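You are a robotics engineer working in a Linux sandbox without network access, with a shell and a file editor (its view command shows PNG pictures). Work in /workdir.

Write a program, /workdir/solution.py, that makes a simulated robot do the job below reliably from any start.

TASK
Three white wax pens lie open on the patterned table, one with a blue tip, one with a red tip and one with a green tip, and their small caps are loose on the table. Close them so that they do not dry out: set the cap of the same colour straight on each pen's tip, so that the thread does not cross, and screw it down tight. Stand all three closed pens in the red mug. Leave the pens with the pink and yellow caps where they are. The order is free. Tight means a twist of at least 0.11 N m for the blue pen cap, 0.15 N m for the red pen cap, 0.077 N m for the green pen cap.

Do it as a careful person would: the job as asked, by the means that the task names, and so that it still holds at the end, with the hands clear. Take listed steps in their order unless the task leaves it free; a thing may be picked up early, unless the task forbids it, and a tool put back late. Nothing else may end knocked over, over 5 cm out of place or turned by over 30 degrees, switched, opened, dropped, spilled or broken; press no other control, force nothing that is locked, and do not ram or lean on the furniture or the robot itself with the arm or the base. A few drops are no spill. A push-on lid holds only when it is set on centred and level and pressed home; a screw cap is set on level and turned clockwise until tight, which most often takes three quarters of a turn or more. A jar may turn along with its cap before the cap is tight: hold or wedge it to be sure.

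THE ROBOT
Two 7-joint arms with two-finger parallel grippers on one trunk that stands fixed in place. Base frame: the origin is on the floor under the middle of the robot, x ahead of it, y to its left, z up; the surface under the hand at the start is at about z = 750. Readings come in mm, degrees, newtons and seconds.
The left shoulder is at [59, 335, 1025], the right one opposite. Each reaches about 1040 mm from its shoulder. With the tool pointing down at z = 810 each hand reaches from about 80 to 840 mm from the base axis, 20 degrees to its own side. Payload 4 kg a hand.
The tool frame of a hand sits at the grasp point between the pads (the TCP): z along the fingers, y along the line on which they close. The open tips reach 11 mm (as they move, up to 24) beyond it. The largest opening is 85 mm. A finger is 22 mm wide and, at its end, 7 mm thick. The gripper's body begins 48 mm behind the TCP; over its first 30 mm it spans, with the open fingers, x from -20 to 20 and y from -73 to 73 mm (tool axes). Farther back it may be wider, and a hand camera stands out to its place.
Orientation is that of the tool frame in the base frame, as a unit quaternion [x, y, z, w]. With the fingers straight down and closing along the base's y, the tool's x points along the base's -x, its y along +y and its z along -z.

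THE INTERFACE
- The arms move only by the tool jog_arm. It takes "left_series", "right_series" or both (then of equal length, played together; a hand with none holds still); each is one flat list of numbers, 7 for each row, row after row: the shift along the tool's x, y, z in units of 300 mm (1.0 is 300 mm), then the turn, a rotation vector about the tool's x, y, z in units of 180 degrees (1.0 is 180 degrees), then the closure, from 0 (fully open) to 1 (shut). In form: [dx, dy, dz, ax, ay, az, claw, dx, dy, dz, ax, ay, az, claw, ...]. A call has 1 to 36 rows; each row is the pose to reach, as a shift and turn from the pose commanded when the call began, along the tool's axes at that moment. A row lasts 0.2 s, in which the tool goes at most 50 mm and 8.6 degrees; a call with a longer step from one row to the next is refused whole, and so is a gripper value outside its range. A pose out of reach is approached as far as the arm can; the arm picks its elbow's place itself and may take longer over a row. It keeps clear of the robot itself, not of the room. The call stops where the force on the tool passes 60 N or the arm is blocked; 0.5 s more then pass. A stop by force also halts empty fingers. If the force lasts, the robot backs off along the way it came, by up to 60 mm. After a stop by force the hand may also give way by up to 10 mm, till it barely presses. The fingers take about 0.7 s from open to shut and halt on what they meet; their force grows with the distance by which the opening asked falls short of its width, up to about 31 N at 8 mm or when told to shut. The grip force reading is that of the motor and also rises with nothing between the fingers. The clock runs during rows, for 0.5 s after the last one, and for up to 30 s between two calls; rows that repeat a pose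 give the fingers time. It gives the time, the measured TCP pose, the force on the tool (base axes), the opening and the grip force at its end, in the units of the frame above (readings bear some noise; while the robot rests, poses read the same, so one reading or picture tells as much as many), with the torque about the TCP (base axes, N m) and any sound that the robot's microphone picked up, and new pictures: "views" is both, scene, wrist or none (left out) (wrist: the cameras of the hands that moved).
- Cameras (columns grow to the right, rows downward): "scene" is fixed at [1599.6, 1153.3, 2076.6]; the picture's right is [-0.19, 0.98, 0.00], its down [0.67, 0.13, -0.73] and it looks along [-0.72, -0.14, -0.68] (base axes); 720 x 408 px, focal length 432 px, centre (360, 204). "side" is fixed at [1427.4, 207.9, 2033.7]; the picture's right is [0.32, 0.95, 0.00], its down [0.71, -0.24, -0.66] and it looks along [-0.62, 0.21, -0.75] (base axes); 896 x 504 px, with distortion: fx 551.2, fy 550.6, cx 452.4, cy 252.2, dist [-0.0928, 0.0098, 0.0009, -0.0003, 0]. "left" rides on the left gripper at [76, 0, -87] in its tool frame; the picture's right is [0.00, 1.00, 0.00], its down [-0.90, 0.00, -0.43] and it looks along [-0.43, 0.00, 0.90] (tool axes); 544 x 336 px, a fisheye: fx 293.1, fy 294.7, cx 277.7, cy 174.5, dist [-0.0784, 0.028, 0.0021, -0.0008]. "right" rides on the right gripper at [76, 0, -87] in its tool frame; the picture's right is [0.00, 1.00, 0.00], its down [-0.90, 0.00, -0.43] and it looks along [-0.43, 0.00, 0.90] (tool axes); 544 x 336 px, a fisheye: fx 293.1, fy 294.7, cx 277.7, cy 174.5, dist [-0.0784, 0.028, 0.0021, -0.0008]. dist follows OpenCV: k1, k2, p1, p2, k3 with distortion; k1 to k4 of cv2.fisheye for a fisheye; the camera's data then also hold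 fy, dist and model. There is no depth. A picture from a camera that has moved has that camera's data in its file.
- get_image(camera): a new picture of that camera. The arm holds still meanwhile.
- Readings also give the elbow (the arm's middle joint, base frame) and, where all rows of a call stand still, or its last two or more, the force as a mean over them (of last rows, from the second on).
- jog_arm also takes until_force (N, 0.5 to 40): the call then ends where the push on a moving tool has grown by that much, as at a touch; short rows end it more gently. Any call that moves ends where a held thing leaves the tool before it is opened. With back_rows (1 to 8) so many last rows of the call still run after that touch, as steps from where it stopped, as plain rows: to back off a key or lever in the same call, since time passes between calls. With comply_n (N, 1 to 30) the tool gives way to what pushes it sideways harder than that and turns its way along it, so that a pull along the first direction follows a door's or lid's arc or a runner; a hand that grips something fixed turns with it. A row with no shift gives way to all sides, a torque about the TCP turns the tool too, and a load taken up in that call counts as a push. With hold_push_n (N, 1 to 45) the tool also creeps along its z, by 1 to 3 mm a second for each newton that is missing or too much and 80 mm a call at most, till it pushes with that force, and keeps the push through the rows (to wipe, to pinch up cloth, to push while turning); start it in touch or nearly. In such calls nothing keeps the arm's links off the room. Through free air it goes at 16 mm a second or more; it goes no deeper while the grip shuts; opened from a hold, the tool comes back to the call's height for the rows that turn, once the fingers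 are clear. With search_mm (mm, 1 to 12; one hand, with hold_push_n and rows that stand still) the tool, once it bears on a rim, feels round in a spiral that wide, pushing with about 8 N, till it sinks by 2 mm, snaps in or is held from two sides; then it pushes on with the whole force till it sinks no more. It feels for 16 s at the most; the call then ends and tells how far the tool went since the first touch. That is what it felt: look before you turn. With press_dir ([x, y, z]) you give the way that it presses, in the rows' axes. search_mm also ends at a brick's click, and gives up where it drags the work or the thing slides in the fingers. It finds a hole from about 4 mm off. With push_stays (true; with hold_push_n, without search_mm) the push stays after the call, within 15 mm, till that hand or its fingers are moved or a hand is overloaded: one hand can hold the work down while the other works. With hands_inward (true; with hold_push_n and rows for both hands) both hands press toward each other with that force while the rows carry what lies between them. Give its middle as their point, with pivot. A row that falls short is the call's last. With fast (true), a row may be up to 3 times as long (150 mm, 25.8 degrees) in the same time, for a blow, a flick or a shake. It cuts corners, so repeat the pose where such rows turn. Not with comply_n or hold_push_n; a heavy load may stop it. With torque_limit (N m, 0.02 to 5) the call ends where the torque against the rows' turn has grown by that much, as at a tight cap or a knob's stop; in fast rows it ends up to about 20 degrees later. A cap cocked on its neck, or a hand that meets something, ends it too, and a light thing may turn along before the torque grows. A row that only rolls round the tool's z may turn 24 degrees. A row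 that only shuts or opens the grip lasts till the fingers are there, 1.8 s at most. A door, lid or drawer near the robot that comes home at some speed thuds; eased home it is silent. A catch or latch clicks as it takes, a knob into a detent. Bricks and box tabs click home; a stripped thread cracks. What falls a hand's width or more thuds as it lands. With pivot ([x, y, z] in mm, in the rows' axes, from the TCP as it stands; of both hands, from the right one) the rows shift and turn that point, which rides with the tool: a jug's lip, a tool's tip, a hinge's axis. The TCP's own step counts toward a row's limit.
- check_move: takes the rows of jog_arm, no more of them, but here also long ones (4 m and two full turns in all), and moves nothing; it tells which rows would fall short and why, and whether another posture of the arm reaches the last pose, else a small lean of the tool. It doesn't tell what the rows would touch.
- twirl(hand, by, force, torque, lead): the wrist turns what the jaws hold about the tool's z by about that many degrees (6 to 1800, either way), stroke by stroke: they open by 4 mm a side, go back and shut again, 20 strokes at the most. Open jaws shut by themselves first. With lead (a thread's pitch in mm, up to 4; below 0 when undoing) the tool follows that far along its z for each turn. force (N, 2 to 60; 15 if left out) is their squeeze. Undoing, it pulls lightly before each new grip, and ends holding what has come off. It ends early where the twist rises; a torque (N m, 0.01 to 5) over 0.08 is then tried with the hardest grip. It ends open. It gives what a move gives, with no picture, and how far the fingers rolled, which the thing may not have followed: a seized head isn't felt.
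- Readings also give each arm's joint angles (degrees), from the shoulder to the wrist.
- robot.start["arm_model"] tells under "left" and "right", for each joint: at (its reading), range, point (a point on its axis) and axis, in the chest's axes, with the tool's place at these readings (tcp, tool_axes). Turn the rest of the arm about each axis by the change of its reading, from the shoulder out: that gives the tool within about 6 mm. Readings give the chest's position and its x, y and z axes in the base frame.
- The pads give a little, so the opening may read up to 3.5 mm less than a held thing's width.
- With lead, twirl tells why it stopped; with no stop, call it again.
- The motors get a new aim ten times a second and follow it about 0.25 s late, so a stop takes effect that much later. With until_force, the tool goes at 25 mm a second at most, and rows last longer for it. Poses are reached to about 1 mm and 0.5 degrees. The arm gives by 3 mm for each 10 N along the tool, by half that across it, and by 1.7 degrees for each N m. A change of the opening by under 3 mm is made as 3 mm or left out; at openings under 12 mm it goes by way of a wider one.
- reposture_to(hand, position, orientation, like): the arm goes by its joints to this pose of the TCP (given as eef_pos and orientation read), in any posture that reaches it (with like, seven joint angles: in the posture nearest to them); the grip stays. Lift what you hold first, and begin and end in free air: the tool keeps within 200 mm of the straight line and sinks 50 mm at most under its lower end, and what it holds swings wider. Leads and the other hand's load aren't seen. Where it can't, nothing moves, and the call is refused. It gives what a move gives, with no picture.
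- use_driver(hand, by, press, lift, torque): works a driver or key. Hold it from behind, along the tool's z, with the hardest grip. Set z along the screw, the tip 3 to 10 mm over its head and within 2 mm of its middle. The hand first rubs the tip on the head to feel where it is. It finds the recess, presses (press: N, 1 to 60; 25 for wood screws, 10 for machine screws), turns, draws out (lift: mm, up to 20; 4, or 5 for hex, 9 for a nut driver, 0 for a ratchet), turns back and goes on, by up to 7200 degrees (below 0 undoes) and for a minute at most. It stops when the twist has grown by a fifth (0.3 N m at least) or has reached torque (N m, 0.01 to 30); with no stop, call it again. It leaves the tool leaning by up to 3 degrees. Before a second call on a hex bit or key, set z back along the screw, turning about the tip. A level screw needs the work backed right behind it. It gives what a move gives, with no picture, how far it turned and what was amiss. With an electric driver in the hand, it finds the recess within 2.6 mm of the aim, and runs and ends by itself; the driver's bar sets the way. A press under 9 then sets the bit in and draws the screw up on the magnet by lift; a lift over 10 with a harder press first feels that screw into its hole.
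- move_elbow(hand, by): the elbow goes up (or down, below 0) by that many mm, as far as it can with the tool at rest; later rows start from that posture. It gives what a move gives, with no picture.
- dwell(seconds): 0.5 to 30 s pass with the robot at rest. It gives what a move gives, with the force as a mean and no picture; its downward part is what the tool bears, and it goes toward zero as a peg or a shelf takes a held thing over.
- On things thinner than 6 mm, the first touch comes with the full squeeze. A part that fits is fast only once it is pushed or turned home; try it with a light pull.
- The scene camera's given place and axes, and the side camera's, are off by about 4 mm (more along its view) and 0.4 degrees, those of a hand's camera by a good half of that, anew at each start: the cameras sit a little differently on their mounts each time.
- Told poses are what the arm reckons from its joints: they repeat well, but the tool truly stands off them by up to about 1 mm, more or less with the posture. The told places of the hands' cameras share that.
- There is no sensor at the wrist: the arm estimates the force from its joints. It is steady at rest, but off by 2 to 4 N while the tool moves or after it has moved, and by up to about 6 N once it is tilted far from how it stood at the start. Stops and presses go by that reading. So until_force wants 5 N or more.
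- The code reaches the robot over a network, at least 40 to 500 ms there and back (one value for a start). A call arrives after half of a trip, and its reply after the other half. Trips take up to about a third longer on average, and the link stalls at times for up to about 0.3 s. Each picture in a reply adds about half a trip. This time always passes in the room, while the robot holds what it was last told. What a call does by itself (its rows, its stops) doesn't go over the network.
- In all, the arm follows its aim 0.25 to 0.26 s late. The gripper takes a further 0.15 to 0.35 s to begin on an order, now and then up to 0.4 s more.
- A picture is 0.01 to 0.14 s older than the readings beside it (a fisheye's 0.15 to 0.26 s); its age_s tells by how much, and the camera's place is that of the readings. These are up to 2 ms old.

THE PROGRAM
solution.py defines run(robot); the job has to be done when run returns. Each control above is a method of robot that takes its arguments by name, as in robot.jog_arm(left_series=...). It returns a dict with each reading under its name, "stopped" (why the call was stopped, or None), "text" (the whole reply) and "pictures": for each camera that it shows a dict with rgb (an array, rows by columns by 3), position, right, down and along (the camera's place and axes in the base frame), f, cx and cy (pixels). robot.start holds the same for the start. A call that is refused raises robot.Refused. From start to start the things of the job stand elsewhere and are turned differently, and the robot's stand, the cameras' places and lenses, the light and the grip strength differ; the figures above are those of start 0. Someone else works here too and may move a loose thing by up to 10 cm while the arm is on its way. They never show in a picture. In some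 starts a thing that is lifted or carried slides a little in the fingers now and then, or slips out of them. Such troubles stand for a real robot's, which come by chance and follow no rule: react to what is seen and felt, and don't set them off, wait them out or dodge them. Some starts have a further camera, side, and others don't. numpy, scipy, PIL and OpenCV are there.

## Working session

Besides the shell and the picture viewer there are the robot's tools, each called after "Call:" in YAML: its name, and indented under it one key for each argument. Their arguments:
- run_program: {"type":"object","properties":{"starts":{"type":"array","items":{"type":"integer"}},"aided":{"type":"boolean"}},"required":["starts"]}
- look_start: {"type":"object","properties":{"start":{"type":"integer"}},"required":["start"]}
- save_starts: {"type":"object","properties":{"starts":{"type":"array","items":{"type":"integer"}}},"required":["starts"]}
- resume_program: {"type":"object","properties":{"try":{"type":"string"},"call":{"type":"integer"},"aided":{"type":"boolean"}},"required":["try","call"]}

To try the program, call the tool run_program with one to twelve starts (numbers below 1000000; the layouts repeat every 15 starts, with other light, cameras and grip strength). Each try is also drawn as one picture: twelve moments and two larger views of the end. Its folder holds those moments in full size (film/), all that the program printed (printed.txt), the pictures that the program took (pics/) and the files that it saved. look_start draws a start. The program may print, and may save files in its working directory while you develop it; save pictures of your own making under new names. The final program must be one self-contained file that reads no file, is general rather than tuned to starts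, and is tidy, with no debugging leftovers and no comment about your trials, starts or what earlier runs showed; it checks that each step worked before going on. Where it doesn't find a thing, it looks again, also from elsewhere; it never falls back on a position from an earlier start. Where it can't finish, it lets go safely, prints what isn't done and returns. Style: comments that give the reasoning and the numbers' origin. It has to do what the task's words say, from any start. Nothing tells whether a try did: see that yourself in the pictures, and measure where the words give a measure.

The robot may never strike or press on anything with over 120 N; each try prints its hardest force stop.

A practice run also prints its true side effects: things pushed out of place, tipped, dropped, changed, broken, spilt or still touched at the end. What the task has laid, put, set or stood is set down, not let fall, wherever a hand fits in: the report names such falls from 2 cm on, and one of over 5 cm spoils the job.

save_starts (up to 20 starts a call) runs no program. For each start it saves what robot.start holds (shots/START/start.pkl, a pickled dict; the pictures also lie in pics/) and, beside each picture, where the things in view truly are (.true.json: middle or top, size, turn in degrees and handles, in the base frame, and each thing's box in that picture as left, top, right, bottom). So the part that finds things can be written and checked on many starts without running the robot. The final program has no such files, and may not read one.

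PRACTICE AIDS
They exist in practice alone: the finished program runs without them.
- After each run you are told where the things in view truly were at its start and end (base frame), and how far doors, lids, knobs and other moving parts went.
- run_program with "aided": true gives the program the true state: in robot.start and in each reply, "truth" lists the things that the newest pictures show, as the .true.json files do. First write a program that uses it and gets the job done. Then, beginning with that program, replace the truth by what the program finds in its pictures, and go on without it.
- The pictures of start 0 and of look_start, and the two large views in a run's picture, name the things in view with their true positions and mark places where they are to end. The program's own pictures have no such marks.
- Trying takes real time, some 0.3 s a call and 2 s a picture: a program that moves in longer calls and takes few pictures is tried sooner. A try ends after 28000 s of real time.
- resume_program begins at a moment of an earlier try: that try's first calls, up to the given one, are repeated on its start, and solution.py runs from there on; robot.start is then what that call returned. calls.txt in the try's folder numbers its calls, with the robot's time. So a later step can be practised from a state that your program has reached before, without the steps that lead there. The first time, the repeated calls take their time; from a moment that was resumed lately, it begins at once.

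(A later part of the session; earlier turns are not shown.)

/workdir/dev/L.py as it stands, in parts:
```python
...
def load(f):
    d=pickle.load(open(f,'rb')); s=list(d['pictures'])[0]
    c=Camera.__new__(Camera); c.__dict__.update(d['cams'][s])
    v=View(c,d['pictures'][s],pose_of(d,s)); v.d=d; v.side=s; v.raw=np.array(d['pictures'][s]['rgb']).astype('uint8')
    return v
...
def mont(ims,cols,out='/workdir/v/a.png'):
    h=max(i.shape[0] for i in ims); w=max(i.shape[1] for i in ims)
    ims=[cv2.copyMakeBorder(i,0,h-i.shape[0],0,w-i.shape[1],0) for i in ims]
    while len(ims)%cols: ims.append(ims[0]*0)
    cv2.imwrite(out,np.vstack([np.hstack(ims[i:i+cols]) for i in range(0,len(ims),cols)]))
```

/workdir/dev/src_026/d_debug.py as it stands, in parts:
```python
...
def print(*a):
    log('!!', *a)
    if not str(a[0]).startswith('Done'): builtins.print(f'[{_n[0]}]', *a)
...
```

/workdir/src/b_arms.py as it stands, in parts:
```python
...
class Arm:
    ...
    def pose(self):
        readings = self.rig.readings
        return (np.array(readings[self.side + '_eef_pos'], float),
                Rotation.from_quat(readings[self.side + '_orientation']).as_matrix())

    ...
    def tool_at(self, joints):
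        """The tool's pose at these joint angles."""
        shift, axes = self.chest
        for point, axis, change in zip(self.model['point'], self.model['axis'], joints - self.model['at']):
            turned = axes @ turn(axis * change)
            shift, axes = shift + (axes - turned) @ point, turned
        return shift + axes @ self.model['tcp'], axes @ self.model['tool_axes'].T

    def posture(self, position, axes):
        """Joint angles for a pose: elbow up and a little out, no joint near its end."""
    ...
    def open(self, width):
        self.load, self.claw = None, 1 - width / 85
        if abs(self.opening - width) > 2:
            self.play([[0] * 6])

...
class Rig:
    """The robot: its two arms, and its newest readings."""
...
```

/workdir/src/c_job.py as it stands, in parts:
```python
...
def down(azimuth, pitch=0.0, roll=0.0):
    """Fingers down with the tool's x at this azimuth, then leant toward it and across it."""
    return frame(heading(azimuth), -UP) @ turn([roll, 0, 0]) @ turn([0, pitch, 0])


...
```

```bash
cd /workdir && sed -n 380,700p src/c_job.py; cat src/d_debug.py; cat dev/t6b.py
```

```text
            options.append((view.clutter(load.out_of(left.pose)), left.pose, load))
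            log('   clutter', swivel, options[-1][0])  #DBG
            if options[-1][0] < 50:     # the grain alone gives up to half of that
                break
        else:
            left.line(*cheapest(options)[0])
        left.load = cheapest(options)[1]

    def sight(self, cap, freedom):
        """The pen in the left hand and the cap at the right one, in the base frame."""
        arms, pen = (self.left, self.right), replace(self.left.load, kind='open pen')
        things, error = fit_held({arm.side: arm.view() for arm in arms},
                                 {'left': (self.left.pose, pen, HELD), 'right': (self.right.pose, cap, freedom)})
        if min(thing.match for thing in things.values()) < 0.6:
            raise Trouble(f'the {pen.colour} pen and its cap are not both in sight')
        for arm in arms:
            if arm.load:
                arm.load = replace(gripped(things[arm.side]), kind=arm.load.kind)
        position, axes = self.left.pose
        return things['left'].out_of((position + error, axes)), things['right'].out_of(self.right.pose)

    def over_pen(self, pen, mouth, cap, roll=0.0):
        """The right tool's pose that has the cap on the pen's axis, its mouth at this length.

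        With no roll, or half a turn, the two cameras look at the neck at right angles to each other.
        """
        axes = frame(self.left.pose[1][:, 1], -pen.axis) @ turn([0, 0, roll]) @ frame([1, 0, 0], -cap.axis).T
        return pen.at(mouth) - axes @ cap.base, axes

    def set_cap_on(self, colour):
        """Lower the cap over the neck by sight, start the thread with a quarter turn, and tighten it."""
        left, right = self.left, self.right
        right.load = self.load_in(right.view(), right)
        if not self.ready(right, colour):
            return
        position, axes = self.over_pen(left.load.out_of((MIDDLE, LEVEL)), PEN_LENGTH + 18, right.load)
        if right.pose[0][2] < TRAVEL or apart(right.pose[0], position) > 40:
            self.travel(right, (at_height(position, LOW), axes))
        right.line(position, axes)
        self.centre_pen()
        if not self.ready(left, colour):
            return
        pen = left.load.out_of(left.pose)

        # Stops: over the tip, over the neck, just on it, and down on the thread.
        # The arms give 0.45 mm per newton, so a cap that is caught on the neck at
        # the third stop bears only 5 N, too little to tip it in the fingers.
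        for mouth, play in ((PEN_LENGTH + 7, 4.0), (NECK_TOP + 3.5, 1.5), (NECK_TOP - 3, 1.5), (MOUTH_SEATED - 1, 1.5)):
            for attempt in range(5):
                if attempt >= 2 and mouth < NECK_TOP:
                    self.wiggle()
                right.line(*self.over_pen(pen, mouth, right.load), step=8 if mouth > NECK_TOP else 2)
                pen, cap = self.sight(right.load, HELD)
                gap = cap.base - pen.at(mouth)
                high, off = gap @ pen.axis, np.linalg.norm(np.cross(gap, pen.axis))
                log(f'   mouth {mouth}: high {high:.2f} off {off:.2f} tilt {angle(cap.axis, pen.axis):.1f}')  #DBG
                if high < 2.0 and off < play and angle(cap.axis, pen.axis) < 3 + play:
                    break
            else:
                raise Trouble(f'the {colour} cap does not go straight on')

        # Clockwise from above, sinking with the thread.  A quarter turn is half of it.
        poses = [self.over_pen(pen, MOUTH_SEATED - 1 - roll / 90, right.load, roll) for roll in np.linspace(3, 90, 13)]
        right.load = None
        self.note_cap(colour, on=True)
        right.follow(poses)
        right.open(OPEN)
        self.tighten(colour, pen)

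    def wiggle(self):
        """Move the right hand round a small spiral, so that a cap caught on the neck's edge drops over it."""
        self.right.play([[*min(count / 8, 1.0) * 1.8 * heading(45 * count) / 300, 0, 0, 0] for count in range(17)]
                        + [[0] * 6])

    def hover(self):
        """Look at the capped pen with the open right hand over it.

        Returns the pen and the cap, and the cap as that hand should take it.
        """
        right, pen = self.right, self.left.load.out_of(self.left.pose)
        for pitch in (0, 15, 30):
            hold = cap_in_hand(pen.colour, pitch)
            pose = self.over_pen(pen, MOUTH_TIGHT + 35, hold, 180)
            if right.reaches(*pose):
                break
        right.open(OPEN)
        right.rise(pose[0][2])
        if not alike(right.pose, pose, 250, 100):
            right.swing(pose[0] + 50 * UP, pose[1])
        right.line(*pose)
        cap = Thing('cap', pen.colour, pen.at(MOUTH_TIGHT), pen.axis)
        return *self.sight(cap.into(right.pose), LOOSE), hold

    def tighten(self, colour, pen):
        """Screw the cap down until the wrist feels the twist, and see that it sits straight and home."""
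        self.twirls += 1
        self.right.line(*self.over_pen(pen, MOUTH_TIGHT, cap_in_hand(colour), 90), step=8)
        # Well over the task's twist; if the pads slip before that, just over it.
        for margin in (1.6, 1.2):
            reply = self.call('twirl', hand='right', by=300, force=30, torque=margin * TIGHT[colour], lead=3)
            if 'torque' in (reply['stopped'] or ''):
                break
        else:
            raise Trouble(f'the {colour} cap does not come tight')
        pen, cap, _ = self.hover()
        high, crooked = (cap.base - pen.base) @ pen.axis - MOUTH_TIGHT, angle(cap.axis, pen.axis)
        log(f'   closed high {high:.2f} crooked {crooked:.1f}')  #DBG
        if high > 1.2 or crooked > 6:       # a thread that jams where it begins is 2 mm high
            raise Trouble(f'the {colour} cap sits {high:.1f} mm high and {crooked:.0f} degrees crooked')
        self.stage[colour] = 'tight'

    def mend(self, colour):
        """Tighten a doubtful cap once more; if that has been tried, unscrew it so as to set it on anew."""
        right = self.right
        self.centre_pen()
        pen, cap, hold = self.hover()
        if self.twirls < 2 and angle(cap.axis, pen.axis) < 8:
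            self.tighten(colour, pen)
            return
        right.line(*self.over_pen(pen, MOUTH_TIGHT, hold, 180), step=8)
        self.call('twirl', hand='right', by=-540, force=30, torque=0.5, lead=-3)
        right.grip(hold.out_of(right.pose))
        if right.line(right.pose[0] + 40 * pen.axis, step=3, until_force=8):
            right.open(OPEN)
            raise Trouble(f'the {colour} cap does not come off')
        self.note_cap(colour, on=False)

    # Standing a pen in the mug

    def watch_mug(self):
        """Take the right hand to where it sees into the mug, slantwise so that its wall shows."""
        mug = self.find(*MUG)
        position = at_height(mug.base - [0, 135, 0], LOOKOUT)
        pitch = next((pitch for pitch in (0, 15) if self.right.reaches(position, down(0, pitch))), 30)
        self.travel(self.right, (position, down(0, pitch)))
        return mug

    def look_into_mug(self):
        """The mug, and by colour the caps in it, as posts."""
        mug = self.watch_mug()
        view = self.right.view()
        mug = self.confirm(mug, view)
        return mug, {colour: (*cap[:2], PEN_TOPS, RADIUS) for colour, cap in caps_in(view, mug).items()}

    def level_at(self, mug):
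        """The level left hand at the mug, its wrist as far out as is well within reach.

        With the wrist nearer in, the last joint runs to its end and the elbow sinks to make up for it.
        """
        azimuth = next((azimuth for azimuth in range(245, 315, 5)
                        if apart(mug.base - Arm.WRIST * heading(azimuth), self.left.shoulder) < 655), 315)
        return frame(UP, heading(azimuth))

    def carry_to_mug(self):
        """Dip the pen into the mug as deep as the level left hand can, and let the right one go on from there."""
        left, right = self.left, self.right
        right.rise(LOOKOUT)
        expected = self.watch_mug()
        axes = self.level_at(expected)
        over = at_height(expected.base, PEN_TOPS + 15) - axes @ left.load.base
        left.rise(over[2])
        left.line(over, axes)
        mug, caps = self.look_into_mug()
        if apart(mug.base, expected.base) > 20:
            raise Trouble('the mug has moved')

        # The knuckles reach 20 mm down.  They stay over the rim, or over the other caps where there is no room.
        others, options = list(caps.values()), []
        for out, way, height in itertools.product((0, 8, 16), CIRCLE, (RIM + 23, PEN_TOPS + 23)):
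            spot = mug.base + out * way
            position = at_height(spot - axes @ left.load.at(20), height)
            gap = min(MUG_INSIDE - RADIUS - out, room([(*spot, RADIUS), *hand([position], axes)], others))
            options.append((0.2 * height - gap, position))
        position, = cheapest(options)
        left.line(at_height(position, over[2]), axes)
        if left.line(position, axes, step=5, until_force=7):
            left.line(left.pose[0] + 4 * UP)
        pen, _, hold = self.hover()
        right.line(*self.over_pen(pen, MOUTH_TIGHT, hold, 180), step=8)
        right.grip(replace(pen, kind='closed pen'))
        left.open(AJAR)
        left.line(left.pose[0] - 140 * axes[:, 2])
        self.stand_in_mug(mug, caps)

    def stand_in_mug(self, mug, caps):
        """Lower the pen that hangs from the right hand on to the mug's floor, beside the others, and let go."""
        right, pen, others = self.right, self.right.load, list(caps.values())

        def pose(spot, height, azimuth):
            axes = down(azimuth) @ frame([1, 0, 0], -pen.axis).T
            return at_height(spot, height) - axes @ pen.base, axes

        def foot():
            return pen.out_of(right.pose).base

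        # Three pens stand 21 mm from the middle and 36 mm apart, 4 mm from the
        # wall.  The first two leave the side free from which the left hand comes.
        def misfit(spot):
            crowded = max(0.0, 36 - 2 * RADIUS - room([(*spot, RADIUS)], others))
            bumps = sum(apart(pen.out_of(bump).base, spot) < 12 for bump in self.bumps)
            return 3 * crowded + 10 * bumps + 0.1 * abs(angle(spot - mug.base, self.level_at(mug)[:, 2]) - 60)

        def cramp(azimuth):
            position, axes = pose(spot, FLOOR, azimuth)
            gap = min(room(hand([position], axes), others), 15)
            return 0.02 * abs(azimuth - now) - gap + 50 * (not right.reaches(position + 25 * UP, axes))

        spot, now = min(mug.base + 21 * CIRCLE, key=misfit), azimuth_of(right.pose[1][:, 0])
        best = min(now + np.arange(-90, 91, 10), key=cramp)
        if apart(foot(), mug.base) > MUG_RADIUS:    # it enters nearer the middle, with 9 mm to spare both ways
            right.line(*pose(0.75 * spot + 0.25 * mug.base, PEN_TOPS + 20, now))
        # With the foot 25 mm up, the fingers still pass over the other caps.
        blocked = right.line(*pose(foot(), FLOOR + 25, now), step=5, until_force=7) and foot()[2] > FLOOR + 35
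        view = right.view()
        if view.mean(view.teal, mug.points([(MUG_HEIGHT, MUG_INSIDE - 3)])) > 0.05:
            raise Trouble('the cloth shows where the mug should be')
        # A finger that lands on a cap stops the foot 18 mm up; then the hand tries turned a little.
        for azimuth in () if blocked else (best, best + 30, best - 30):
            right.follow([pose(on_the_way, FLOOR + 25, turned) for on_the_way, turned
                          in zip(np.linspace(foot(), spot, 13), np.linspace(now, azimuth, 13))])
            right.line(*pose(spot, FLOOR - 1, azimuth), step=5, until_force=7)
            now = azimuth
            log('   foot', foot() - mug.base, 'turn', now)  #DBG
            if foot()[2] < FLOOR + 8:
                break
        if foot()[2] > FLOOR + 19:
            self.bumps.append(pose(spot, FLOOR, now))
            raise Trouble(f'{pen} met something on its way into the mug')
        right.open(AJAR)
        self.last_known[pen.key] = mug.base
        right.line(right.pose[0] + 30 * UP, step=10)

    # The whole

    def step(self, colour):
        """Do the next thing for a pen, going by what the hands hold."""
        left, right, stage = self.left, self.right, self.stage[colour]
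        kind = 'open pen' if stage == 'open' else 'closed pen'
        if self.hangs(right) and right.load.colour == colour:
            self.stand_in_mug(*self.look_into_mug())
        elif right.load and not (self.ready(right, colour) and self.ready(left, colour)):
            self.put_down(right)
        elif left.load and not self.ready(left, colour):
            self.put_down(left)
        elif not left.load:
            if stage == 'tight' and (colour, kind) not in self.seen and colour in self.look_into_mug()[1]:
                self.stage[colour] = 'in the mug'
            else:
                self.pick_up(self.find(colour, kind))
        elif not left.level:
            self.present_pen(colour)
        elif stage == 'tight':
            self.carry_to_mug()
        elif stage == 'capped':
            self.mend(colour)
        elif not right.load:
            self.fetch_cap(colour)
        else:
            self.set_cap_on(colour)

    def back_off(self):
        """After a trouble: let things come to rest, and draw the hands clear of them and of each other."""
        self.call('dwell', seconds=1.5)
        for arm in (self.right, self.left):
            position, axes = arm.pose
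            if not arm.load:
                arm.open(OPEN)
            if not arm.level and position[2] < LOOKOUT - 10:
                arm.line(position - 25 * axes[:, 2], step=10)
                arm.rise(LOOKOUT + 35 if self.left.level and apart(position, self.left.pose[0]) < 100 else TRAVEL)
            elif arm.level and position[1] < MIDDLE[1] - 20:
                arm.rise(PEN_TOPS + 15 + BARREL_GRIP)
                arm.line(at_height(MIDDLE, arm.pose[0][2]), LEVEL)

    @staticmethod
    def attempt(action, *arguments):
        """Whether an action went through without trouble."""
        try:
            action(*arguments)
        except Trouble as trouble:
            print(f'Trouble: {trouble}')
            return False
        return True

    def finish(self, colour):
        """Work on a pen till it stands in the mug.  That takes 6 steps, and up to 7 more for each mishap."""
        troubles = 0
        for _ in range(60):
            if self.stage[colour] == 'in the mug' or troubles == 8:
                break
            if not self.attempt(self.step, colour):
                troubles += 1
                self.attempt(self.back_off)

    def survey(self, arm):
        """A first look at this hand's side of the table."""
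        self.rest(arm)
        self.take_in(arm.view())

    def run(self):
        for arm in (self.left, self.right):
            self.attempt(self.survey, arm)
        for colour in 2 * list(TIGHT):      # a pen that was given up gets another chance on the emptier table
            self.finish(colour)
        for arm in (self.right, self.left) * 2:
            if arm.load and not self.attempt(self.put_down, arm):
                self.attempt(self.back_off)
        for arm in (self.right, self.left):
            self.attempt(self.rest, arm)
        for colour, stage in self.stage.items():
            if stage == 'in the mug':
                print(f'Done: the {colour} pen is closed tight and stands in the mug')
            else:
                print(f'Not done: the {colour} pen is {"tight but" if stage == "tight" else "not closed tight and"}'
                      ' not seen in the mug')


def run(robot):
    Job(robot).run()


# ---- debug wrapper
import pickle, time, builtins
np.set_printoptions(precision=1, suppress=True, linewidth=200)
_T = {}
_n = [0, 0]
def log(*a):
    with open('log.txt', 'a') as f: builtins.print(*a, file=f)
def print(*a):
    log('!!', *a)
    if not str(a[0]).startswith('Done'): builtins.print(f'[{_n[0]}]', *a)
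_call = Rig.call
def _dbg_call(self, tool, **a):
    _n[0] += 1
    class R:
        Refused = robot_.Refused
    def go(**a):
        rep = getattr(robot_, tool)(**a)
        tr = rep.get('truth')
        if tr:
            for t in (tr['things'] if isinstance(tr, dict) else tr): _T[t['name'] + ('' if 'centre' in t else '_top')] = t
        if tool == 'get_image':
            _n[1] += 1
            d = dict(self.readings); d.pop('arm_model'); d.update(rep); d['T'] = dict(_T); d['stage'] = dict(self.stage)
            d['loads'] = {x.side: x.load and vars(x.load) for x in (self.left, self.right)}
            d['cams'] = {x.side: vars(x.camera) for x in (self.left, self.right)}
            d['seen'] = {k: vars(t) for k, t in self.seen.items()}
            pickle.dump(d, open(f'p{_n[0]:03d}.pkl', 'wb'))
            log(f'  [{_n[0]}] picture', a['camera'])
        else:
            h = a.get('hand') or ('left' if 'left_series' in a else 'right')
            extra = [l for l in rep['text'].split('\n') if not l.startswith(('left_', 'right_', 'chest', 't:', 'right joints', 'left joints'))]
            log(f'  [{_n[0]}] {rep["t"]} {tool} {h[0]}', np.array(rep[h + '_eef_pos']), 'op', rep['left_opening'], rep['right_opening'], 'F', np.array(rep[h + '_wrist_force']),
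                  np.array(rep[h + '_joint angles']).round().astype(int), *extra)
        return rep
    setattr(R, tool, staticmethod(go))
    self.robot = R
    return _call(self, tool, **a)
Rig.call = _dbg_call
def _true(t):
    n = {'cap': t.colour + ' pen cap', 'mug': 'mug_top'}.get(t.kind, t.colour + ' wax pen')
    c = t.at({'cap': 14, 'mug': 7}.get(t.kind, 55.5)); s = f'{t.colour} {t.kind} {c} axis {t.axis.round(2).tolist()} m {t.match:.2f}'
    if n in _T: s += f' ERR {c - _T[n].get("centre", _T[n].get("top"))} yaw {_T[n].get("yaw")} tilt {_T[n].get("tilt")}'
    return s
def _wrap(name, after=None):
    f = getattr(Job, name); static = isinstance(Job.__dict__[name], staticmethod)
    def g(self, *a, **k):
        if not after: log('==', name, *[getattr(x, 'side', x) for x in a if isinstance(x, (str, Arm, Thing))], 'cpu', round(time.process_time()), 'real', round(time.time() - t00))
        r = f(*a, **k) if static else f(self, *a, **k)
        if after: after(self, r, *a)
        return r
    setattr(Job, name, g)
for n_ in ('pick_up', 'present_pen', 'set_cap_on', 'tighten', 'mend', 'carry_to_mug', 'stand_in_mug', 'put_down', 'back_off'): _wrap(n_)
_wrap('take_in', lambda s, r, *a: [log('      see', _true(t)) for t in r.values()])
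_wrap('sight', lambda s, r, *a: [log('      sight', _true(t), 'in hand', t.into(x.pose).base, np.degrees(np.arcsin(t.into(x.pose).axis))) for t, x in zip(r, (s.left, s.right))])
_wrap('load_in', lambda s, r, v, arm: log('      load', _true(r.out_of(arm.pose)), 'in hand', r.base, np.degrees(np.arcsin(r.axis))))
_wrap('look_into_mug', lambda s, r: log('      in mug', *[f"{c} {np.array(p[:2]) - r[0].base[:2]}" + (f" ERR {np.array(p[:2]) - _T[c + ' pen cap']['centre'][:2]} tilt {_T[c + ' pen cap']['tilt']}" if c + ' pen cap' in _T else '') for c, p in r[1].items()]))
_run = run
def run(robot):
    global robot_, t00
    robot_, t00 = robot, time.time()
    _run(robot)

# ---- practice: scramble the caps, then do the job
_run0 = Job.run
def _t6(self):
    global grasps, setting_down
    right = self.right
    for arm in (self.left, right): self.survey(arm)
    g0, s0 = grasps, setting_down
    def lay(colour):
        global grasps, setting_down
        grasps = lambda t: [(l, p) for l, p in g0(t) if l == 60]
        self.pick_up(self.find(colour, 'cap'))
        setting_down = lambda load: (1, -30, False)
        self.put_down(right if right.load else self.left)
    def upend(colour):
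        global grasps, setting_down
        grasps = lambda t: [(l, p) for l, p in g0(t) if l == 30 and p[1][2, 0] < -0.3 and t.axis @ p[1][:, 2] > 0.3]
        self.pick_up(self.find(colour, 'cap'))
        setting_down = lambda load: (1, 60, True)
        self.put_down(right if right.load else self.left)
    for colour, up in (('blue', True), ('red', True), ('green', False)):
        ok = self.attempt(lay, colour); grasps, setting_down = g0, s0
        if ok and up: self.attempt(upend, colour)
        grasps, setting_down = g0, s0
    log('== scrambled')
    self.seen = {}; self.bumps = []
    _run0(self)
Job.run = _t6
```

```bash
cd /workdir && diff dev/src_026/a_vision.py src/a_vision.py; cat dev/ed.py; cat dev/s.sh; cat dev/y6.py; ls runs | tail -20
```

```text
317c317,319
<         The mouth has under 0.45 of the brightness of the lit plastic, the top over 0.55.
---
>         A top may be in the shade and a mouth may catch some light, so the end's
>         brightness is held against both the lit plastic and its own rim.  The
>         mean of the two shares is up to 0.6 for a mouth, 0.69 or more for a top.
321c323,326
<         return cap if self.mean(self.light, cap.points([(CAP_LENGTH, 6)])) >= 0.5 * lit else cap.flipped()
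---
>         rings = self.pixels(cap.points([(CAP_LENGTH, radius) for radius in (8, 9, 10)]))
>         rim = np.median(map_coordinates(self.light, rings.T[::-1], order=1).reshape(3, -1).max(axis=0))
>         shares = self.mean(self.light, cap.points([(CAP_LENGTH, 6)])) / np.maximum([lit, rim], 0.01)
>         return cap if shares.mean() > 0.64 else cap.flipped()
class F:
    def __init__(s,n): s.n='/workdir/src/'+n; s.s=open(s.n).read()
    def sub(s,a,b):
        assert s.s.count(a)==1,(s.s.count(a),a)
        s.s=s.s.replace(a,b); return s
    def span(s,a,b,new):
        i=s.s.index(a); j=s.s.index(b,i); s.s=s.s[:i]+new+s.s[j:]; return s
    def save(s): open(s.n,'w').write(s.s)
#!/bin/bash
# short digest of runs
for r in "$@"; do echo "$r: leant $(grep -c leant $r/log.txt) elbow $(grep -c move_elbow $r/log.txt) reach $(grep -c 'out of reach' $r/log.txt) | clutter $(grep clutter $r/log.txt | awk '{printf "%s:%s ",$2,$3}')| stops $(grep -c '  mouth' $r/log.txt) | closed $(grep 'closed high' $r/log.txt | awk '{printf "%s/%s ",$3,$5}')"; done
from P import *
R=pickle.load(open('y1.pkl','rb'))
S=sorted((r for r in R if r[6]>0.6 and 0.46<(r[3]+r[4])/2<0.76 and r[2]>20),key=lambda r:r[3]+r[4]); ims=[]
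for r in S:
    im=cv2.copyMakeBorder(cv2.resize(r[-1],(96,96),interpolation=cv2.INTER_CUBIC),0,38,0,4,0)
    cv2.putText(im,f'{r[3]:.2f} {r[4]:.2f} t{r[2]}',(0,107),0,0.38,(255,255,255),1); cv2.putText(im,f'f{r[6]:.2f} {r[7]:.0f}',(0,119),0,0.38,(0,255,255),1); cv2.putText(im,r[0].split('start')[-1][:-4],(0,131),0,0.38,(0,255,255),1); ims.append(im)
mont(ims,12)
026_start333337
026_start4721
026_start512345
026_start640009
026_start777781
026_start90212
026_start999998
027_start27104
027_start306
027_start5
027_start777781
027_start90212
027_start999998
028_start777781
029_start777781
030_start777781
031_start401
031_start405
031_start409
031_start999998
```

```bash
cd /workdir && grep -h "refused" runs/031_*/printed.txt | sort | uniq -c | sort -rn | head -20; grep -h "Trouble" runs/031_start409/printed.txt | cut -c1-260 | head -50
```

```text
      1 [72] Trouble: reposture_to was refused: it found no way there; nothing moved
      1 [70] Trouble: reposture_to was refused: it found no way there; nothing moved
      1 [436] Trouble: reposture_to was refused: it found no way there; nothing moved
      1 [39] Trouble: reposture_to was refused: it found no way there; nothing moved
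      1 [33] Trouble: reposture_to was refused: it found no way there; nothing moved
      1 [32] Trouble: reposture_to was refused: it found no way there; nothing moved
      1 [31] Trouble: reposture_to was refused: it found no way there; nothing moved
      1 [1303] Trouble: reposture_to was refused: it found no way there; nothing moved
      1 [1301] Trouble: reposture_to was refused: it found no way there; nothing moved
      1 [1290] Trouble: reposture_to was refused: it found no way there; nothing moved
      1 [1288] Trouble: reposture_to was refused: it found no way there; nothing moved
      1 [1286] Trouble: reposture_to was refused: it found no way there; nothing moved
      1 [1284] Trouble: reposture_to was refused: it found no way there; nothing moved
      1 [1282] Trouble: reposture_to was refused: it found no way there; nothing moved
      1 [1280] Trouble: reposture_to was refused: it found no way there; nothing moved
      1 [1277] Trouble: reposture_to was refused: it found no way there; nothing moved
      1 [1274] Trouble: reposture_to was refused: it found no way there; nothing moved
      1 [1271] Trouble: reposture_to was refused: it found no way there; nothing moved
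      1 [1269] Trouble: reposture_to was refused: it found no way there; nothing moved
      1 [1267] Trouble: reposture_to was refused: it found no way there; nothing moved
[31] Trouble: reposture_to was refused: it found no way there; nothing moved
[48] Trouble: the red cap is out of reach
[70] Trouble: reposture_to was refused: it found no way there; nothing moved
[72] Trouble: reposture_to was refused: it found no way there; nothing moved
[436] Trouble: reposture_to was refused: it found no way there; nothing moved
[1250] Trouble: reposture_to was refused: it found no way there; nothing moved
[1253] Trouble: reposture_to was refused: it found no way there; nothing moved
[1256] Trouble: reposture_to was refused: it found no way there; nothing moved
[1260] Trouble: reposture_to was refused: it found no way there; nothing moved
[1263] Trouble: reposture_to was refused: it found no way there; nothing moved
[1265] Trouble: reposture_to was refused: it found no way there; nothing moved
[1267] Trouble: reposture_to was refused: it found no way there; nothing moved
[1269] Trouble: reposture_to was refused: it found no way there; nothing moved
[1271] Trouble: reposture_to was refused: it found no way there; nothing moved
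[1274] Trouble: reposture_to was refused: it found no way there; nothing moved
[1277] Trouble: reposture_to was refused: it found no way there; nothing moved
[1280] Trouble: reposture_to was refused: it found no way there; nothing moved
[1282] Trouble: reposture_to was refused: it found no way there; nothing moved
[1284] Trouble: reposture_to was refused: it found no way there; nothing moved
[1286] Trouble: reposture_to was refused: it found no way there; nothing moved
[1288] Trouble: reposture_to was refused: it found no way there; nothing moved
[1290] Trouble: reposture_to was refused: it found no way there; nothing moved
[1301] Trouble: reposture_to was refused: it found no way there; nothing moved
[1303] Trouble: reposture_to was refused: it found no way there; nothing moved
```

```bash
cd /workdir/dev && cat P.py L.py | head -70; python3 - <<'E'
import pickle,numpy as np
R=pickle.load(open('y1.pkl','rb'))
print(len(R), [type(x) for x in R[0]], R[0][:8])
for name,sel in (('standing top',lambda r:r[2]<20),('standing mouth',lambda r:r[2]>160)):
    v=np.array([r[3] for r in R if r[6]>0.6 and sel(r)])
    print(name,len(v),np.percentile(v,[0,0.2,1,5,50,95,100]).round(2))
E
```

```text
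from L import *
import json
def pic(p):
    j=json.load(open(p[:-3]+'json')); j['rgb']=cv2.imread(p)[:,:,::-1].copy(); return j
def setup(d):
    cams={}
    s0=pickle.load(open(sorted(glob.glob('/workdir/shots/*/start.pkl'))[0],'rb'))
    for s in ('left','right'):
        p0=pose_of(s0,s); q=s0['pictures'][s]
        place=(np.asarray(q['position'])-p0[0])@p0[1]; ax=p0[1].T@frame(q['right'],q['along'])
        def pose(j,place=place,ax=ax):
            R=frame(j['right'],j['along'])@ax.T
            return np.array(j['position'])-R@place,R
        j=pic(f'{d}/pics/000_{s}.png'); cams[s]=Camera(j,pose(j)),pose
    def view(name):
        s=name.split('_')[1]; j=pic(f'{d}/pics/{name}.png'); v=View(cams[s][0],j,cams[s][1](j)); v.raw=j['rgb']; return v
    return view
if __name__=='__main__':
    view=setup('/workdir/runs/026_start999998'); ims=[]
    for n in ('047_right','052_right','055_right','082_right'):
        v=view(n)
        for o in v.outlines('blue'):
            spot=v.on_level(o.mean(axis=0),761)
            if apart(spot,[600,-150])>60: continue
            for lying in (False,True):
                t=fit_on_table(v,o,'cap','blue',lying)
                print(n,lying,t.middle,t.axis,round(t.match,3),'slant',round(angle(v.eye-t.middle,UP)),'facing',round(v.facing(t),2),'rms',np.sqrt(np.mean(v.beyond(t,o)**2)).round(2))
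                ims.append(draw(v,[t],6,(*v.pixels(t.middle),25),[o]))
        print('  ->',[(t.kind,t.middle,t.axis,round(t.match,2)) for t in things_in(v,'blue',['open pen','cap'])])
    mont(ims,4)
import sys,pickle,numpy as np,cv2,glob,os
sys.path.insert(0,'/workdir/src')
from c_job import *
np.set_printoptions(precision=2,suppress=True,linewidth=200)
def pose_of(d,s): return np.array(d[s+'_eef_pos'],float),Rotation.from_quat(d[s+'_orientation']).as_matrix()
def load(f):
    d=pickle.load(open(f,'rb')); s=list(d['pictures'])[0]
    c=Camera.__new__(Camera); c.__dict__.update(d['cams'][s])
    v=View(c,d['pictures'][s],pose_of(d,s)); v.d=d; v.side=s; v.raw=np.array(d['pictures'][s]['rgb']).astype('uint8')
    return v
def draw(v,things,sc=4,box=None,extra=()):
    im=cv2.resize(v.raw[:,:,::-1],None,fx=sc,fy=sc,interpolation=cv2.INTER_CUBIC)
    for t in things:
        for rings in SHAPES[t.kind]+([[(0,11),(80,11)]] if t.kind.endswith('pen') else []):
            cv2.polylines(im,[np.int32(((v.hull(t.points(rings))+.5)*sc-.5).round())],True,(0,255,255),1)
    for o in extra:
        for p in o: cv2.circle(im,tuple(np.int32(((p+.5)*sc-.5).round()).tolist()),1,(255,0,255),-1)
    if box is not None:
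        x,y,r=[int(a*sc) for a in box]; im=cv2.copyMakeBorder(im,r,r,r,r,0)[max(y,0):max(y,0)+2*r,max(x,0):max(x,0)+2*r]
    return im
def mont(ims,cols,out='/workdir/v/a.png'):
    h=max(i.shape[0] for i in ims); w=max(i.shape[1] for i in ims)
    ims=[cv2.copyMakeBorder(i,0,h-i.shape[0],0,w-i.shape[1],0) for i in ims]
    while len(ims)%cols: ims.append(ims[0]*0)
    cv2.imwrite(out,np.vstack([np.hstack(ims[i:i+cols]) for i in range(0,len(ims),cols)]))
880 [<class 'str'>, <class 'str'>, <class 'int'>, <class 'numpy.float64'>, <class 'numpy.float32'>, <class 'numpy.float32'>, <class 'numpy.float64'>, <class 'numpy.float64'>, <class 'numpy.ndarray'>] ('/workdir/runs/012_start1/p025.pkl', 'blue', 0, np.float64(1.0498657838206642), np.float32(1.030773), np.float32(1.0811976), np.float64(0.4673273551483301), np.float64(881.9511154416545))
standing top 416 [0.44 0.49 0.96 0.99 1.   1.01 1.02]
standing mouth 53 [0.25 0.25 0.26 0.27 0.36 0.49 0.56]
```

```bash
cd /workdir && for r in runs/031_start*; do echo $r; grep -B4 "was refused" $r/log.txt | cut -c1-200 | head -40; done | head -120
```

```text
runs/031_start401
  [36] 129.0 jog_arm l [542.  114.5 800.8] op 40.5 40.5 F [ 2.3  1.4 -1.3] [-12  71 -23  66 -30  80 133]
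== pick_up the red cap cpu 15 real 236
  [37] 146.0 reposture_to r [ 390.1 -531.9 1009.7] op 40.5 40.5 F [ 1.7 -0.2  0.7] [ -29   13    3   99   -1   68 -157]
  [38] 148.3 jog_arm l [542.1 113.9 945.4] op 40.5 40.5 F [ 1.9  1.5 -0.2] [-14  58 -26  66 -31  88 123]
!! Trouble: reposture_to was refused: it found no way there; nothing moved
runs/031_start405
  [30] 99.3 jog_arm l [503.6 145.5 777.2] op 22.0 40.2 F [-1.   2.   1.6] [-16  47 -34 121 -46   0 -79]
  [31] 101.0 jog_arm l [503.6 146.  865. ] op 22.0 40.2 F [ 0.5  1.  -0.3] [ -7  30 -21 118 -42  18 -91]
== put_down left cpu 14 real 188
  [32] 102.8 jog_arm l [502.9 145.9 944.4] op 22.0 40.2 F [0.2 0.2 1.3] [  -2   19  -12  113  -35   33 -103]
!! Trouble: reposture_to was refused: it found no way there; nothing moved
runs/031_start409
  [28] 67.8 jog_arm l [507.9 108.  777.4] op 22.3 85.3 F [-0.2 -0.4 -0.2] [-10  47 -33 119 -43  -2 -86]
  [29] 69.4 jog_arm l [507.8 108.4 865.5] op 22.3 85.3 F [ 1.2 -0.2 -1.3] [ -2  31 -21 116 -40  17 -96]
== put_down left cpu 13 real 140
  [30] 71.1 jog_arm l [508.1 107.9 944.6] op 22.3 85.3 F [ 1.1  0.  -2.6] [   4   21  -12  111  -34   32 -107]
!! Trouble: reposture_to was refused: it found no way there; nothing moved
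--
      see green cap [450.7 -99.2 761. ] axis [-0.02, -1.0, -0.0] m 1.00 ERR [-1.3  0.8  0. ] yaw 0.0 tilt 90
      see green open pen [433.3 -22.8 761. ] axis [-1.0, 0.06, 0.0] m 0.97 ERR [-1.7 -2.8  0. ] yaw -90.0 tilt 90
      see red cap [479.6  63.8 761. ] axis [-0.94, 0.35, 0.0] m 0.94 ERR [-2.4  1.8  0. ] yaw -120.0 tilt 90
== put_down left cpu 20 real 368
!! Trouble: reposture_to was refused: it found no way there; nothing moved
== back_off cpu 20 real 371
  [71] 177.3 dwell r [ 390.  -330.  1009.7] op 22.3 40.3 F [-0.8 -1.   0.3] [-49  12 -57 106  10  67 158]
== put_down left cpu 20 real 374
!! Trouble: reposture_to was refused: it found no way there; nothing moved
--
  [433] 842.6 jog_arm r [ 510.  -100.3  776.7] op 22.0 39.7 F [-1.9  0.9  1. ] [ 15  47 -19  94  21  43  16]
  [434] 844.0 jog_arm r [ 510.9 -100.8  831.4] op 22.0 39.7 F [-2.   0.1  0.3] [ 14  42 -21  91  18  50  18]
== put_down left cpu 94 real 1633
  [435] 845.6 jog_arm l [480.  290.  945.2] op 22.0 39.7 F [ 1.2 -0.7 -2.3] [-60  79 -56  88 -23  78 124]
!! Trouble: reposture_to was refused: it found no way there; nothing moved
--
  [1247] 2310.4 jog_arm r [471.7  57.  777.2] op 21.5 22.0 F [-3.2  0.6  0. ] [ 44  44  -6 113 111  14  53]
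  [1248] 2312.8 jog_arm r [471.4  56.7 864.7] op 21.5 22.0 F [-2.7  0.9  0.3] [ 79  38  45 111 116 -19  40]
== put_down right cpu 216 real 4301
  [1249] 2314.4 jog_arm r [471.   57.2 945. ] op 21.5 22.0 F [-2.3  0.9 -0.5] [ 89  34  61 106 131 -32  25]
!! Trouble: reposture_to was refused: it found no way there; nothing moved
== back_off cpu 217 real 4305
  [1251] 2316.6 dwell r [471.   57.1 945. ] op 21.5 22.0 F [-2.3  0.9 -0.5] [ 89  34  61 106 131 -32  25]
  [1252] 2318.2 jog_arm r [460.6  50.9 966.7] op 21.5 22.0 F [-3.3  1.8 -0.1] [ 93  32  65 106 135 -34  22]
== put_down right cpu 217 real 4312
!! Trouble: reposture_to was refused: it found no way there; nothing moved
== back_off cpu 217 real 4313
  [1254] 2320.5 dwell r [460.5  50.9 966.7] op 21.5 22.0 F [-3.4  1.7 -0.4] [ 93  32  65 106 135 -34  22]
  [1255] 2322.1 jog_arm r [449.1  44.7 988.5] op 21.5 22.0 F [-2.9  1.9 -0.4] [ 97  30  70 107 139 -37  19]
== put_down right cpu 217 real 4320
!! Trouble: reposture_to was refused: it found no way there; nothing moved
--
  [1257] 2324.4 dwell r [449.1  44.7 988.4] op 21.5 22.0 F [-2.9  1.8 -0.5] [ 97  30  70 107 139 -37  19]
  [1258] 2326.0 jog_arm r [ 438.2   37.9 1009.5] op 21.5 22.0 F [-2.9  1.7  0. ] [102  27  75 106 142 -39  16]
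runs/031_start999998
  [29] 95.0 jog_arm l [503.8  66.6 778.1] op 22.4 40.0 F [ 0.2 -0.3  0.5] [ -3  47 -32 117 -40  -3 -94]
  [30] 96.7 jog_arm l [503.9  66.4 864.6] op 22.4 40.0 F [ 1.  -1.1 -0.9] [   4   32  -20  115  -39   15 -103]
== put_down left cpu 13 real 186
  [31] 98.5 jog_arm l [503.5  66.  945. ] op 22.4 40.0 F [ 0.4 -0.5 -2.2] [  11   22  -10  110  -33   30 -113]
!! Trouble: reposture_to was refused: it found no way there; nothing moved
```

```bash
cd /workdir/dev && cat > z1.py <<'E'
from L import *
R=pickle.load(open('y1.pkl','rb'))
print([(r[0],r[1],r[2],round(r[3],2),round(r[6],2),round(r[7])) for r in R if r[6]>0.6 and r[2]<20 and r[3]<0.95])
s0=pickle.load(open(sorted(glob.glob('/workdir/shots/*/start.pkl'))[0],'rb'))
class Rb: start=s0
rig=Rig(Rb)
print(rig.right.model['range'].T)
def show(arm,q0,pose):
    q0=np.array(q0,float); rig.readings[arm.side+'_joint angles']=q0
    q1=arm.posture(*pose); p0=arm.tool_at(q0)[0]
    print('from',q0,'to',q1.round(),'start',p0,'end',pose[0])
    for s in (.25,.5,.75):
        at,ax=arm.tool_at(q0+s*(q1-q0)); print('   ',s,at,'dev',np.linalg.norm(at-(p0+s*(pose[0]-p0))).round(),'z',ax[:,2])
for az in (0,90,180,270):
    show(rig.right,[89,34,61,106,131,-32,25],(np.array([480,-20,945.]),down(az,0)))
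for az in (0,90,180,270):
    show(rig.left,[4,21,-12,111,-34,32,-107],(np.array([480,60,945.]),down(az,-30)))
E
python3 z1.py
```

```text
[('/workdir/runs/012_start6/p146.pkl', 'red', 0, np.float64(0.73), np.float64(0.87), 360), ('/workdir/runs/021_start6/p239.pkl', 'red', 0, np.float64(0.82), np.float64(0.64), 747), ('/workdir/runs/022_start108/p045.pkl', 'red', 0, np.float64(0.44), np.float64(0.92), 335), ('/workdir/runs/024_start211/p059.pkl', 'green', 0, np.float64(0.5), np.float64(0.77), 563)]
[[-175. -126. -175.    2. -175. -117. -175.]
 [ 175.  126.  175.  145.  175.  117.  175.]]
from [ 89.  34.  61. 106. 131. -32.  25.] to [ 22.  36. -25.  79.  15.  69. -48.] start [471.35  60.83 946.77] end [480. -20. 945.]
    0.25 [587.27 123.54 998.29] dev 150.0 z [ 0.68  0.39 -0.62]
    0.5 [ 663.     60.15 1009.67] dev 202.0 z [ 0.81  0.15 -0.57]
    0.75 [625.81 -22.53 955.14] dev 150.0 z [ 0.58 -0.09 -0.81]
from [ 89.  34.  61. 106. 131. -32.  25.] to [ 22.  36. -25.  79.  15.  69.  42.] start [471.35  60.83 946.77] end [480. -20. 945.]
    0.25 [587.29 123.49 998.28] dev 150.0 z [ 0.68  0.39 -0.62]
    0.5 [ 663.01   60.07 1009.63] dev 202.0 z [ 0.81  0.15 -0.57]
    0.75 [625.79 -22.59 955.09] dev 150.0 z [ 0.58 -0.09 -0.81]
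from [ 89.  34.  61. 106. 131. -32.  25.] to [ 22.  36. -25.  79.  15.  69. 132.] start [471.35  60.83 946.77] end [480. -20. 945.]
    0.25 [587.31 123.5  998.28] dev 150.0 z [ 0.68  0.39 -0.62]
    0.5 [ 663.05   60.08 1009.63] dev 202.0 z [ 0.81  0.15 -0.57]
    0.75 [625.81 -22.58 955.07] dev 150.0 z [ 0.58 -0.09 -0.81]
from [ 89.  34.  61. 106. 131. -32.  25.] to [  22.   36.  -25.   79.   15.   69. -138.] start [471.35  60.83 946.77] end [480. -20. 945.]
    0.25 [587.3  123.59 998.33] dev 150.0 z [ 0.68  0.39 -0.62]
    0.5 [ 663.08   60.17 1009.74] dev 202.0 z [ 0.81  0.15 -0.57]
    0.75 [625.87 -22.56 955.15] dev 150.0 z [ 0.58 -0.09 -0.81]
from [   4.   21.  -12.  111.  -34.   32. -107.] to [ 16.  54. -23.  51.   2. 103. -35.] start [503.72 105.85 942.33] end [480.  60. 945.]
    0.25 [491.22  52.17 942.57] dev 43.0 z [-0.02 -0.46 -0.89]
    0.5 [478.93  32.96 941.54] dev 52.0 z [-0.23 -0.36 -0.9 ]
    0.75 [475.47  39.07 941.41] dev 34.0 z [-0.39 -0.19 -0.9 ]
from [   4.   21.  -12.  111.  -34.   32. -107.] to [ -2.  29. -25. 100. -24.  45. -94.] start [503.72 105.85 942.33] end [480.  60. 945.]
    0.25 [497.58  91.19 941.44] dev 4.0 z [ 0.17 -0.46 -0.87]
    0.5 [491.38  78.66 941.59] dev 5.0 z [ 0.11 -0.48 -0.87]
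    0.75 [485.43  68.27 942.78] dev 4.0 z [ 0.06 -0.49 -0.87]
from [   4.   21.  -12.  111.  -34.   32. -107.] to [ 26.  22. -25. 111.  53.  40.  93.] start [503.72 105.85 942.33] end [480.  60. 945.]
    0.25 [461.15  99.31 918.76] dev 44.0 z [ 0.15 -0.3  -0.94]
    0.5 [446.31 101.75 909.39] dev 60.0 z [ 0.18 -0.13 -0.97]
    0.75 [456.9   93.81 917.66] dev 45.0 z [ 0.31 -0.02 -0.95]
from [   4.   21.  -12.  111.  -34.   32. -107.] to [ 36.  47. -19.  63.  32.  96.  34.] start [503.72 105.85 942.33] end [480.  60. 945.]
    0.25 [463.38  56.43 925.85] dev 54.0 z [-0.02 -0.35 -0.94]
    0.5 [443.51  50.06 913.58] dev 66.0 z [-0.16 -0.1  -0.98]
    0.75 [453.95  58.91 917.7 ] dev 43.0 z [-0.13  0.22 -0.97]
```

```bash
cd /workdir/dev && python3 - <<'E'
from L import *
R=pickle.load(open('y1.pkl','rb'))
S=[r for r in R if r[6]>0.6 and r[2]<20 and r[3]<0.95]+sorted([r for r in R if r[6]>0.6 and r[2]>160],key=lambda r:-r[3])[:4]
ims=[]
for r in S:
    im=cv2.copyMakeBorder(cv2.resize(r[-1],(128,128),interpolation=cv2.INTER_CUBIC),0,20,0,4,0)
    cv2.putText(im,f'{r[3]:.2f} t{r[2]}',(0,142),0,0.45,(255,255,255),1); ims.append(im)
mont(ims,8)
E
```

```text
(no output)
```

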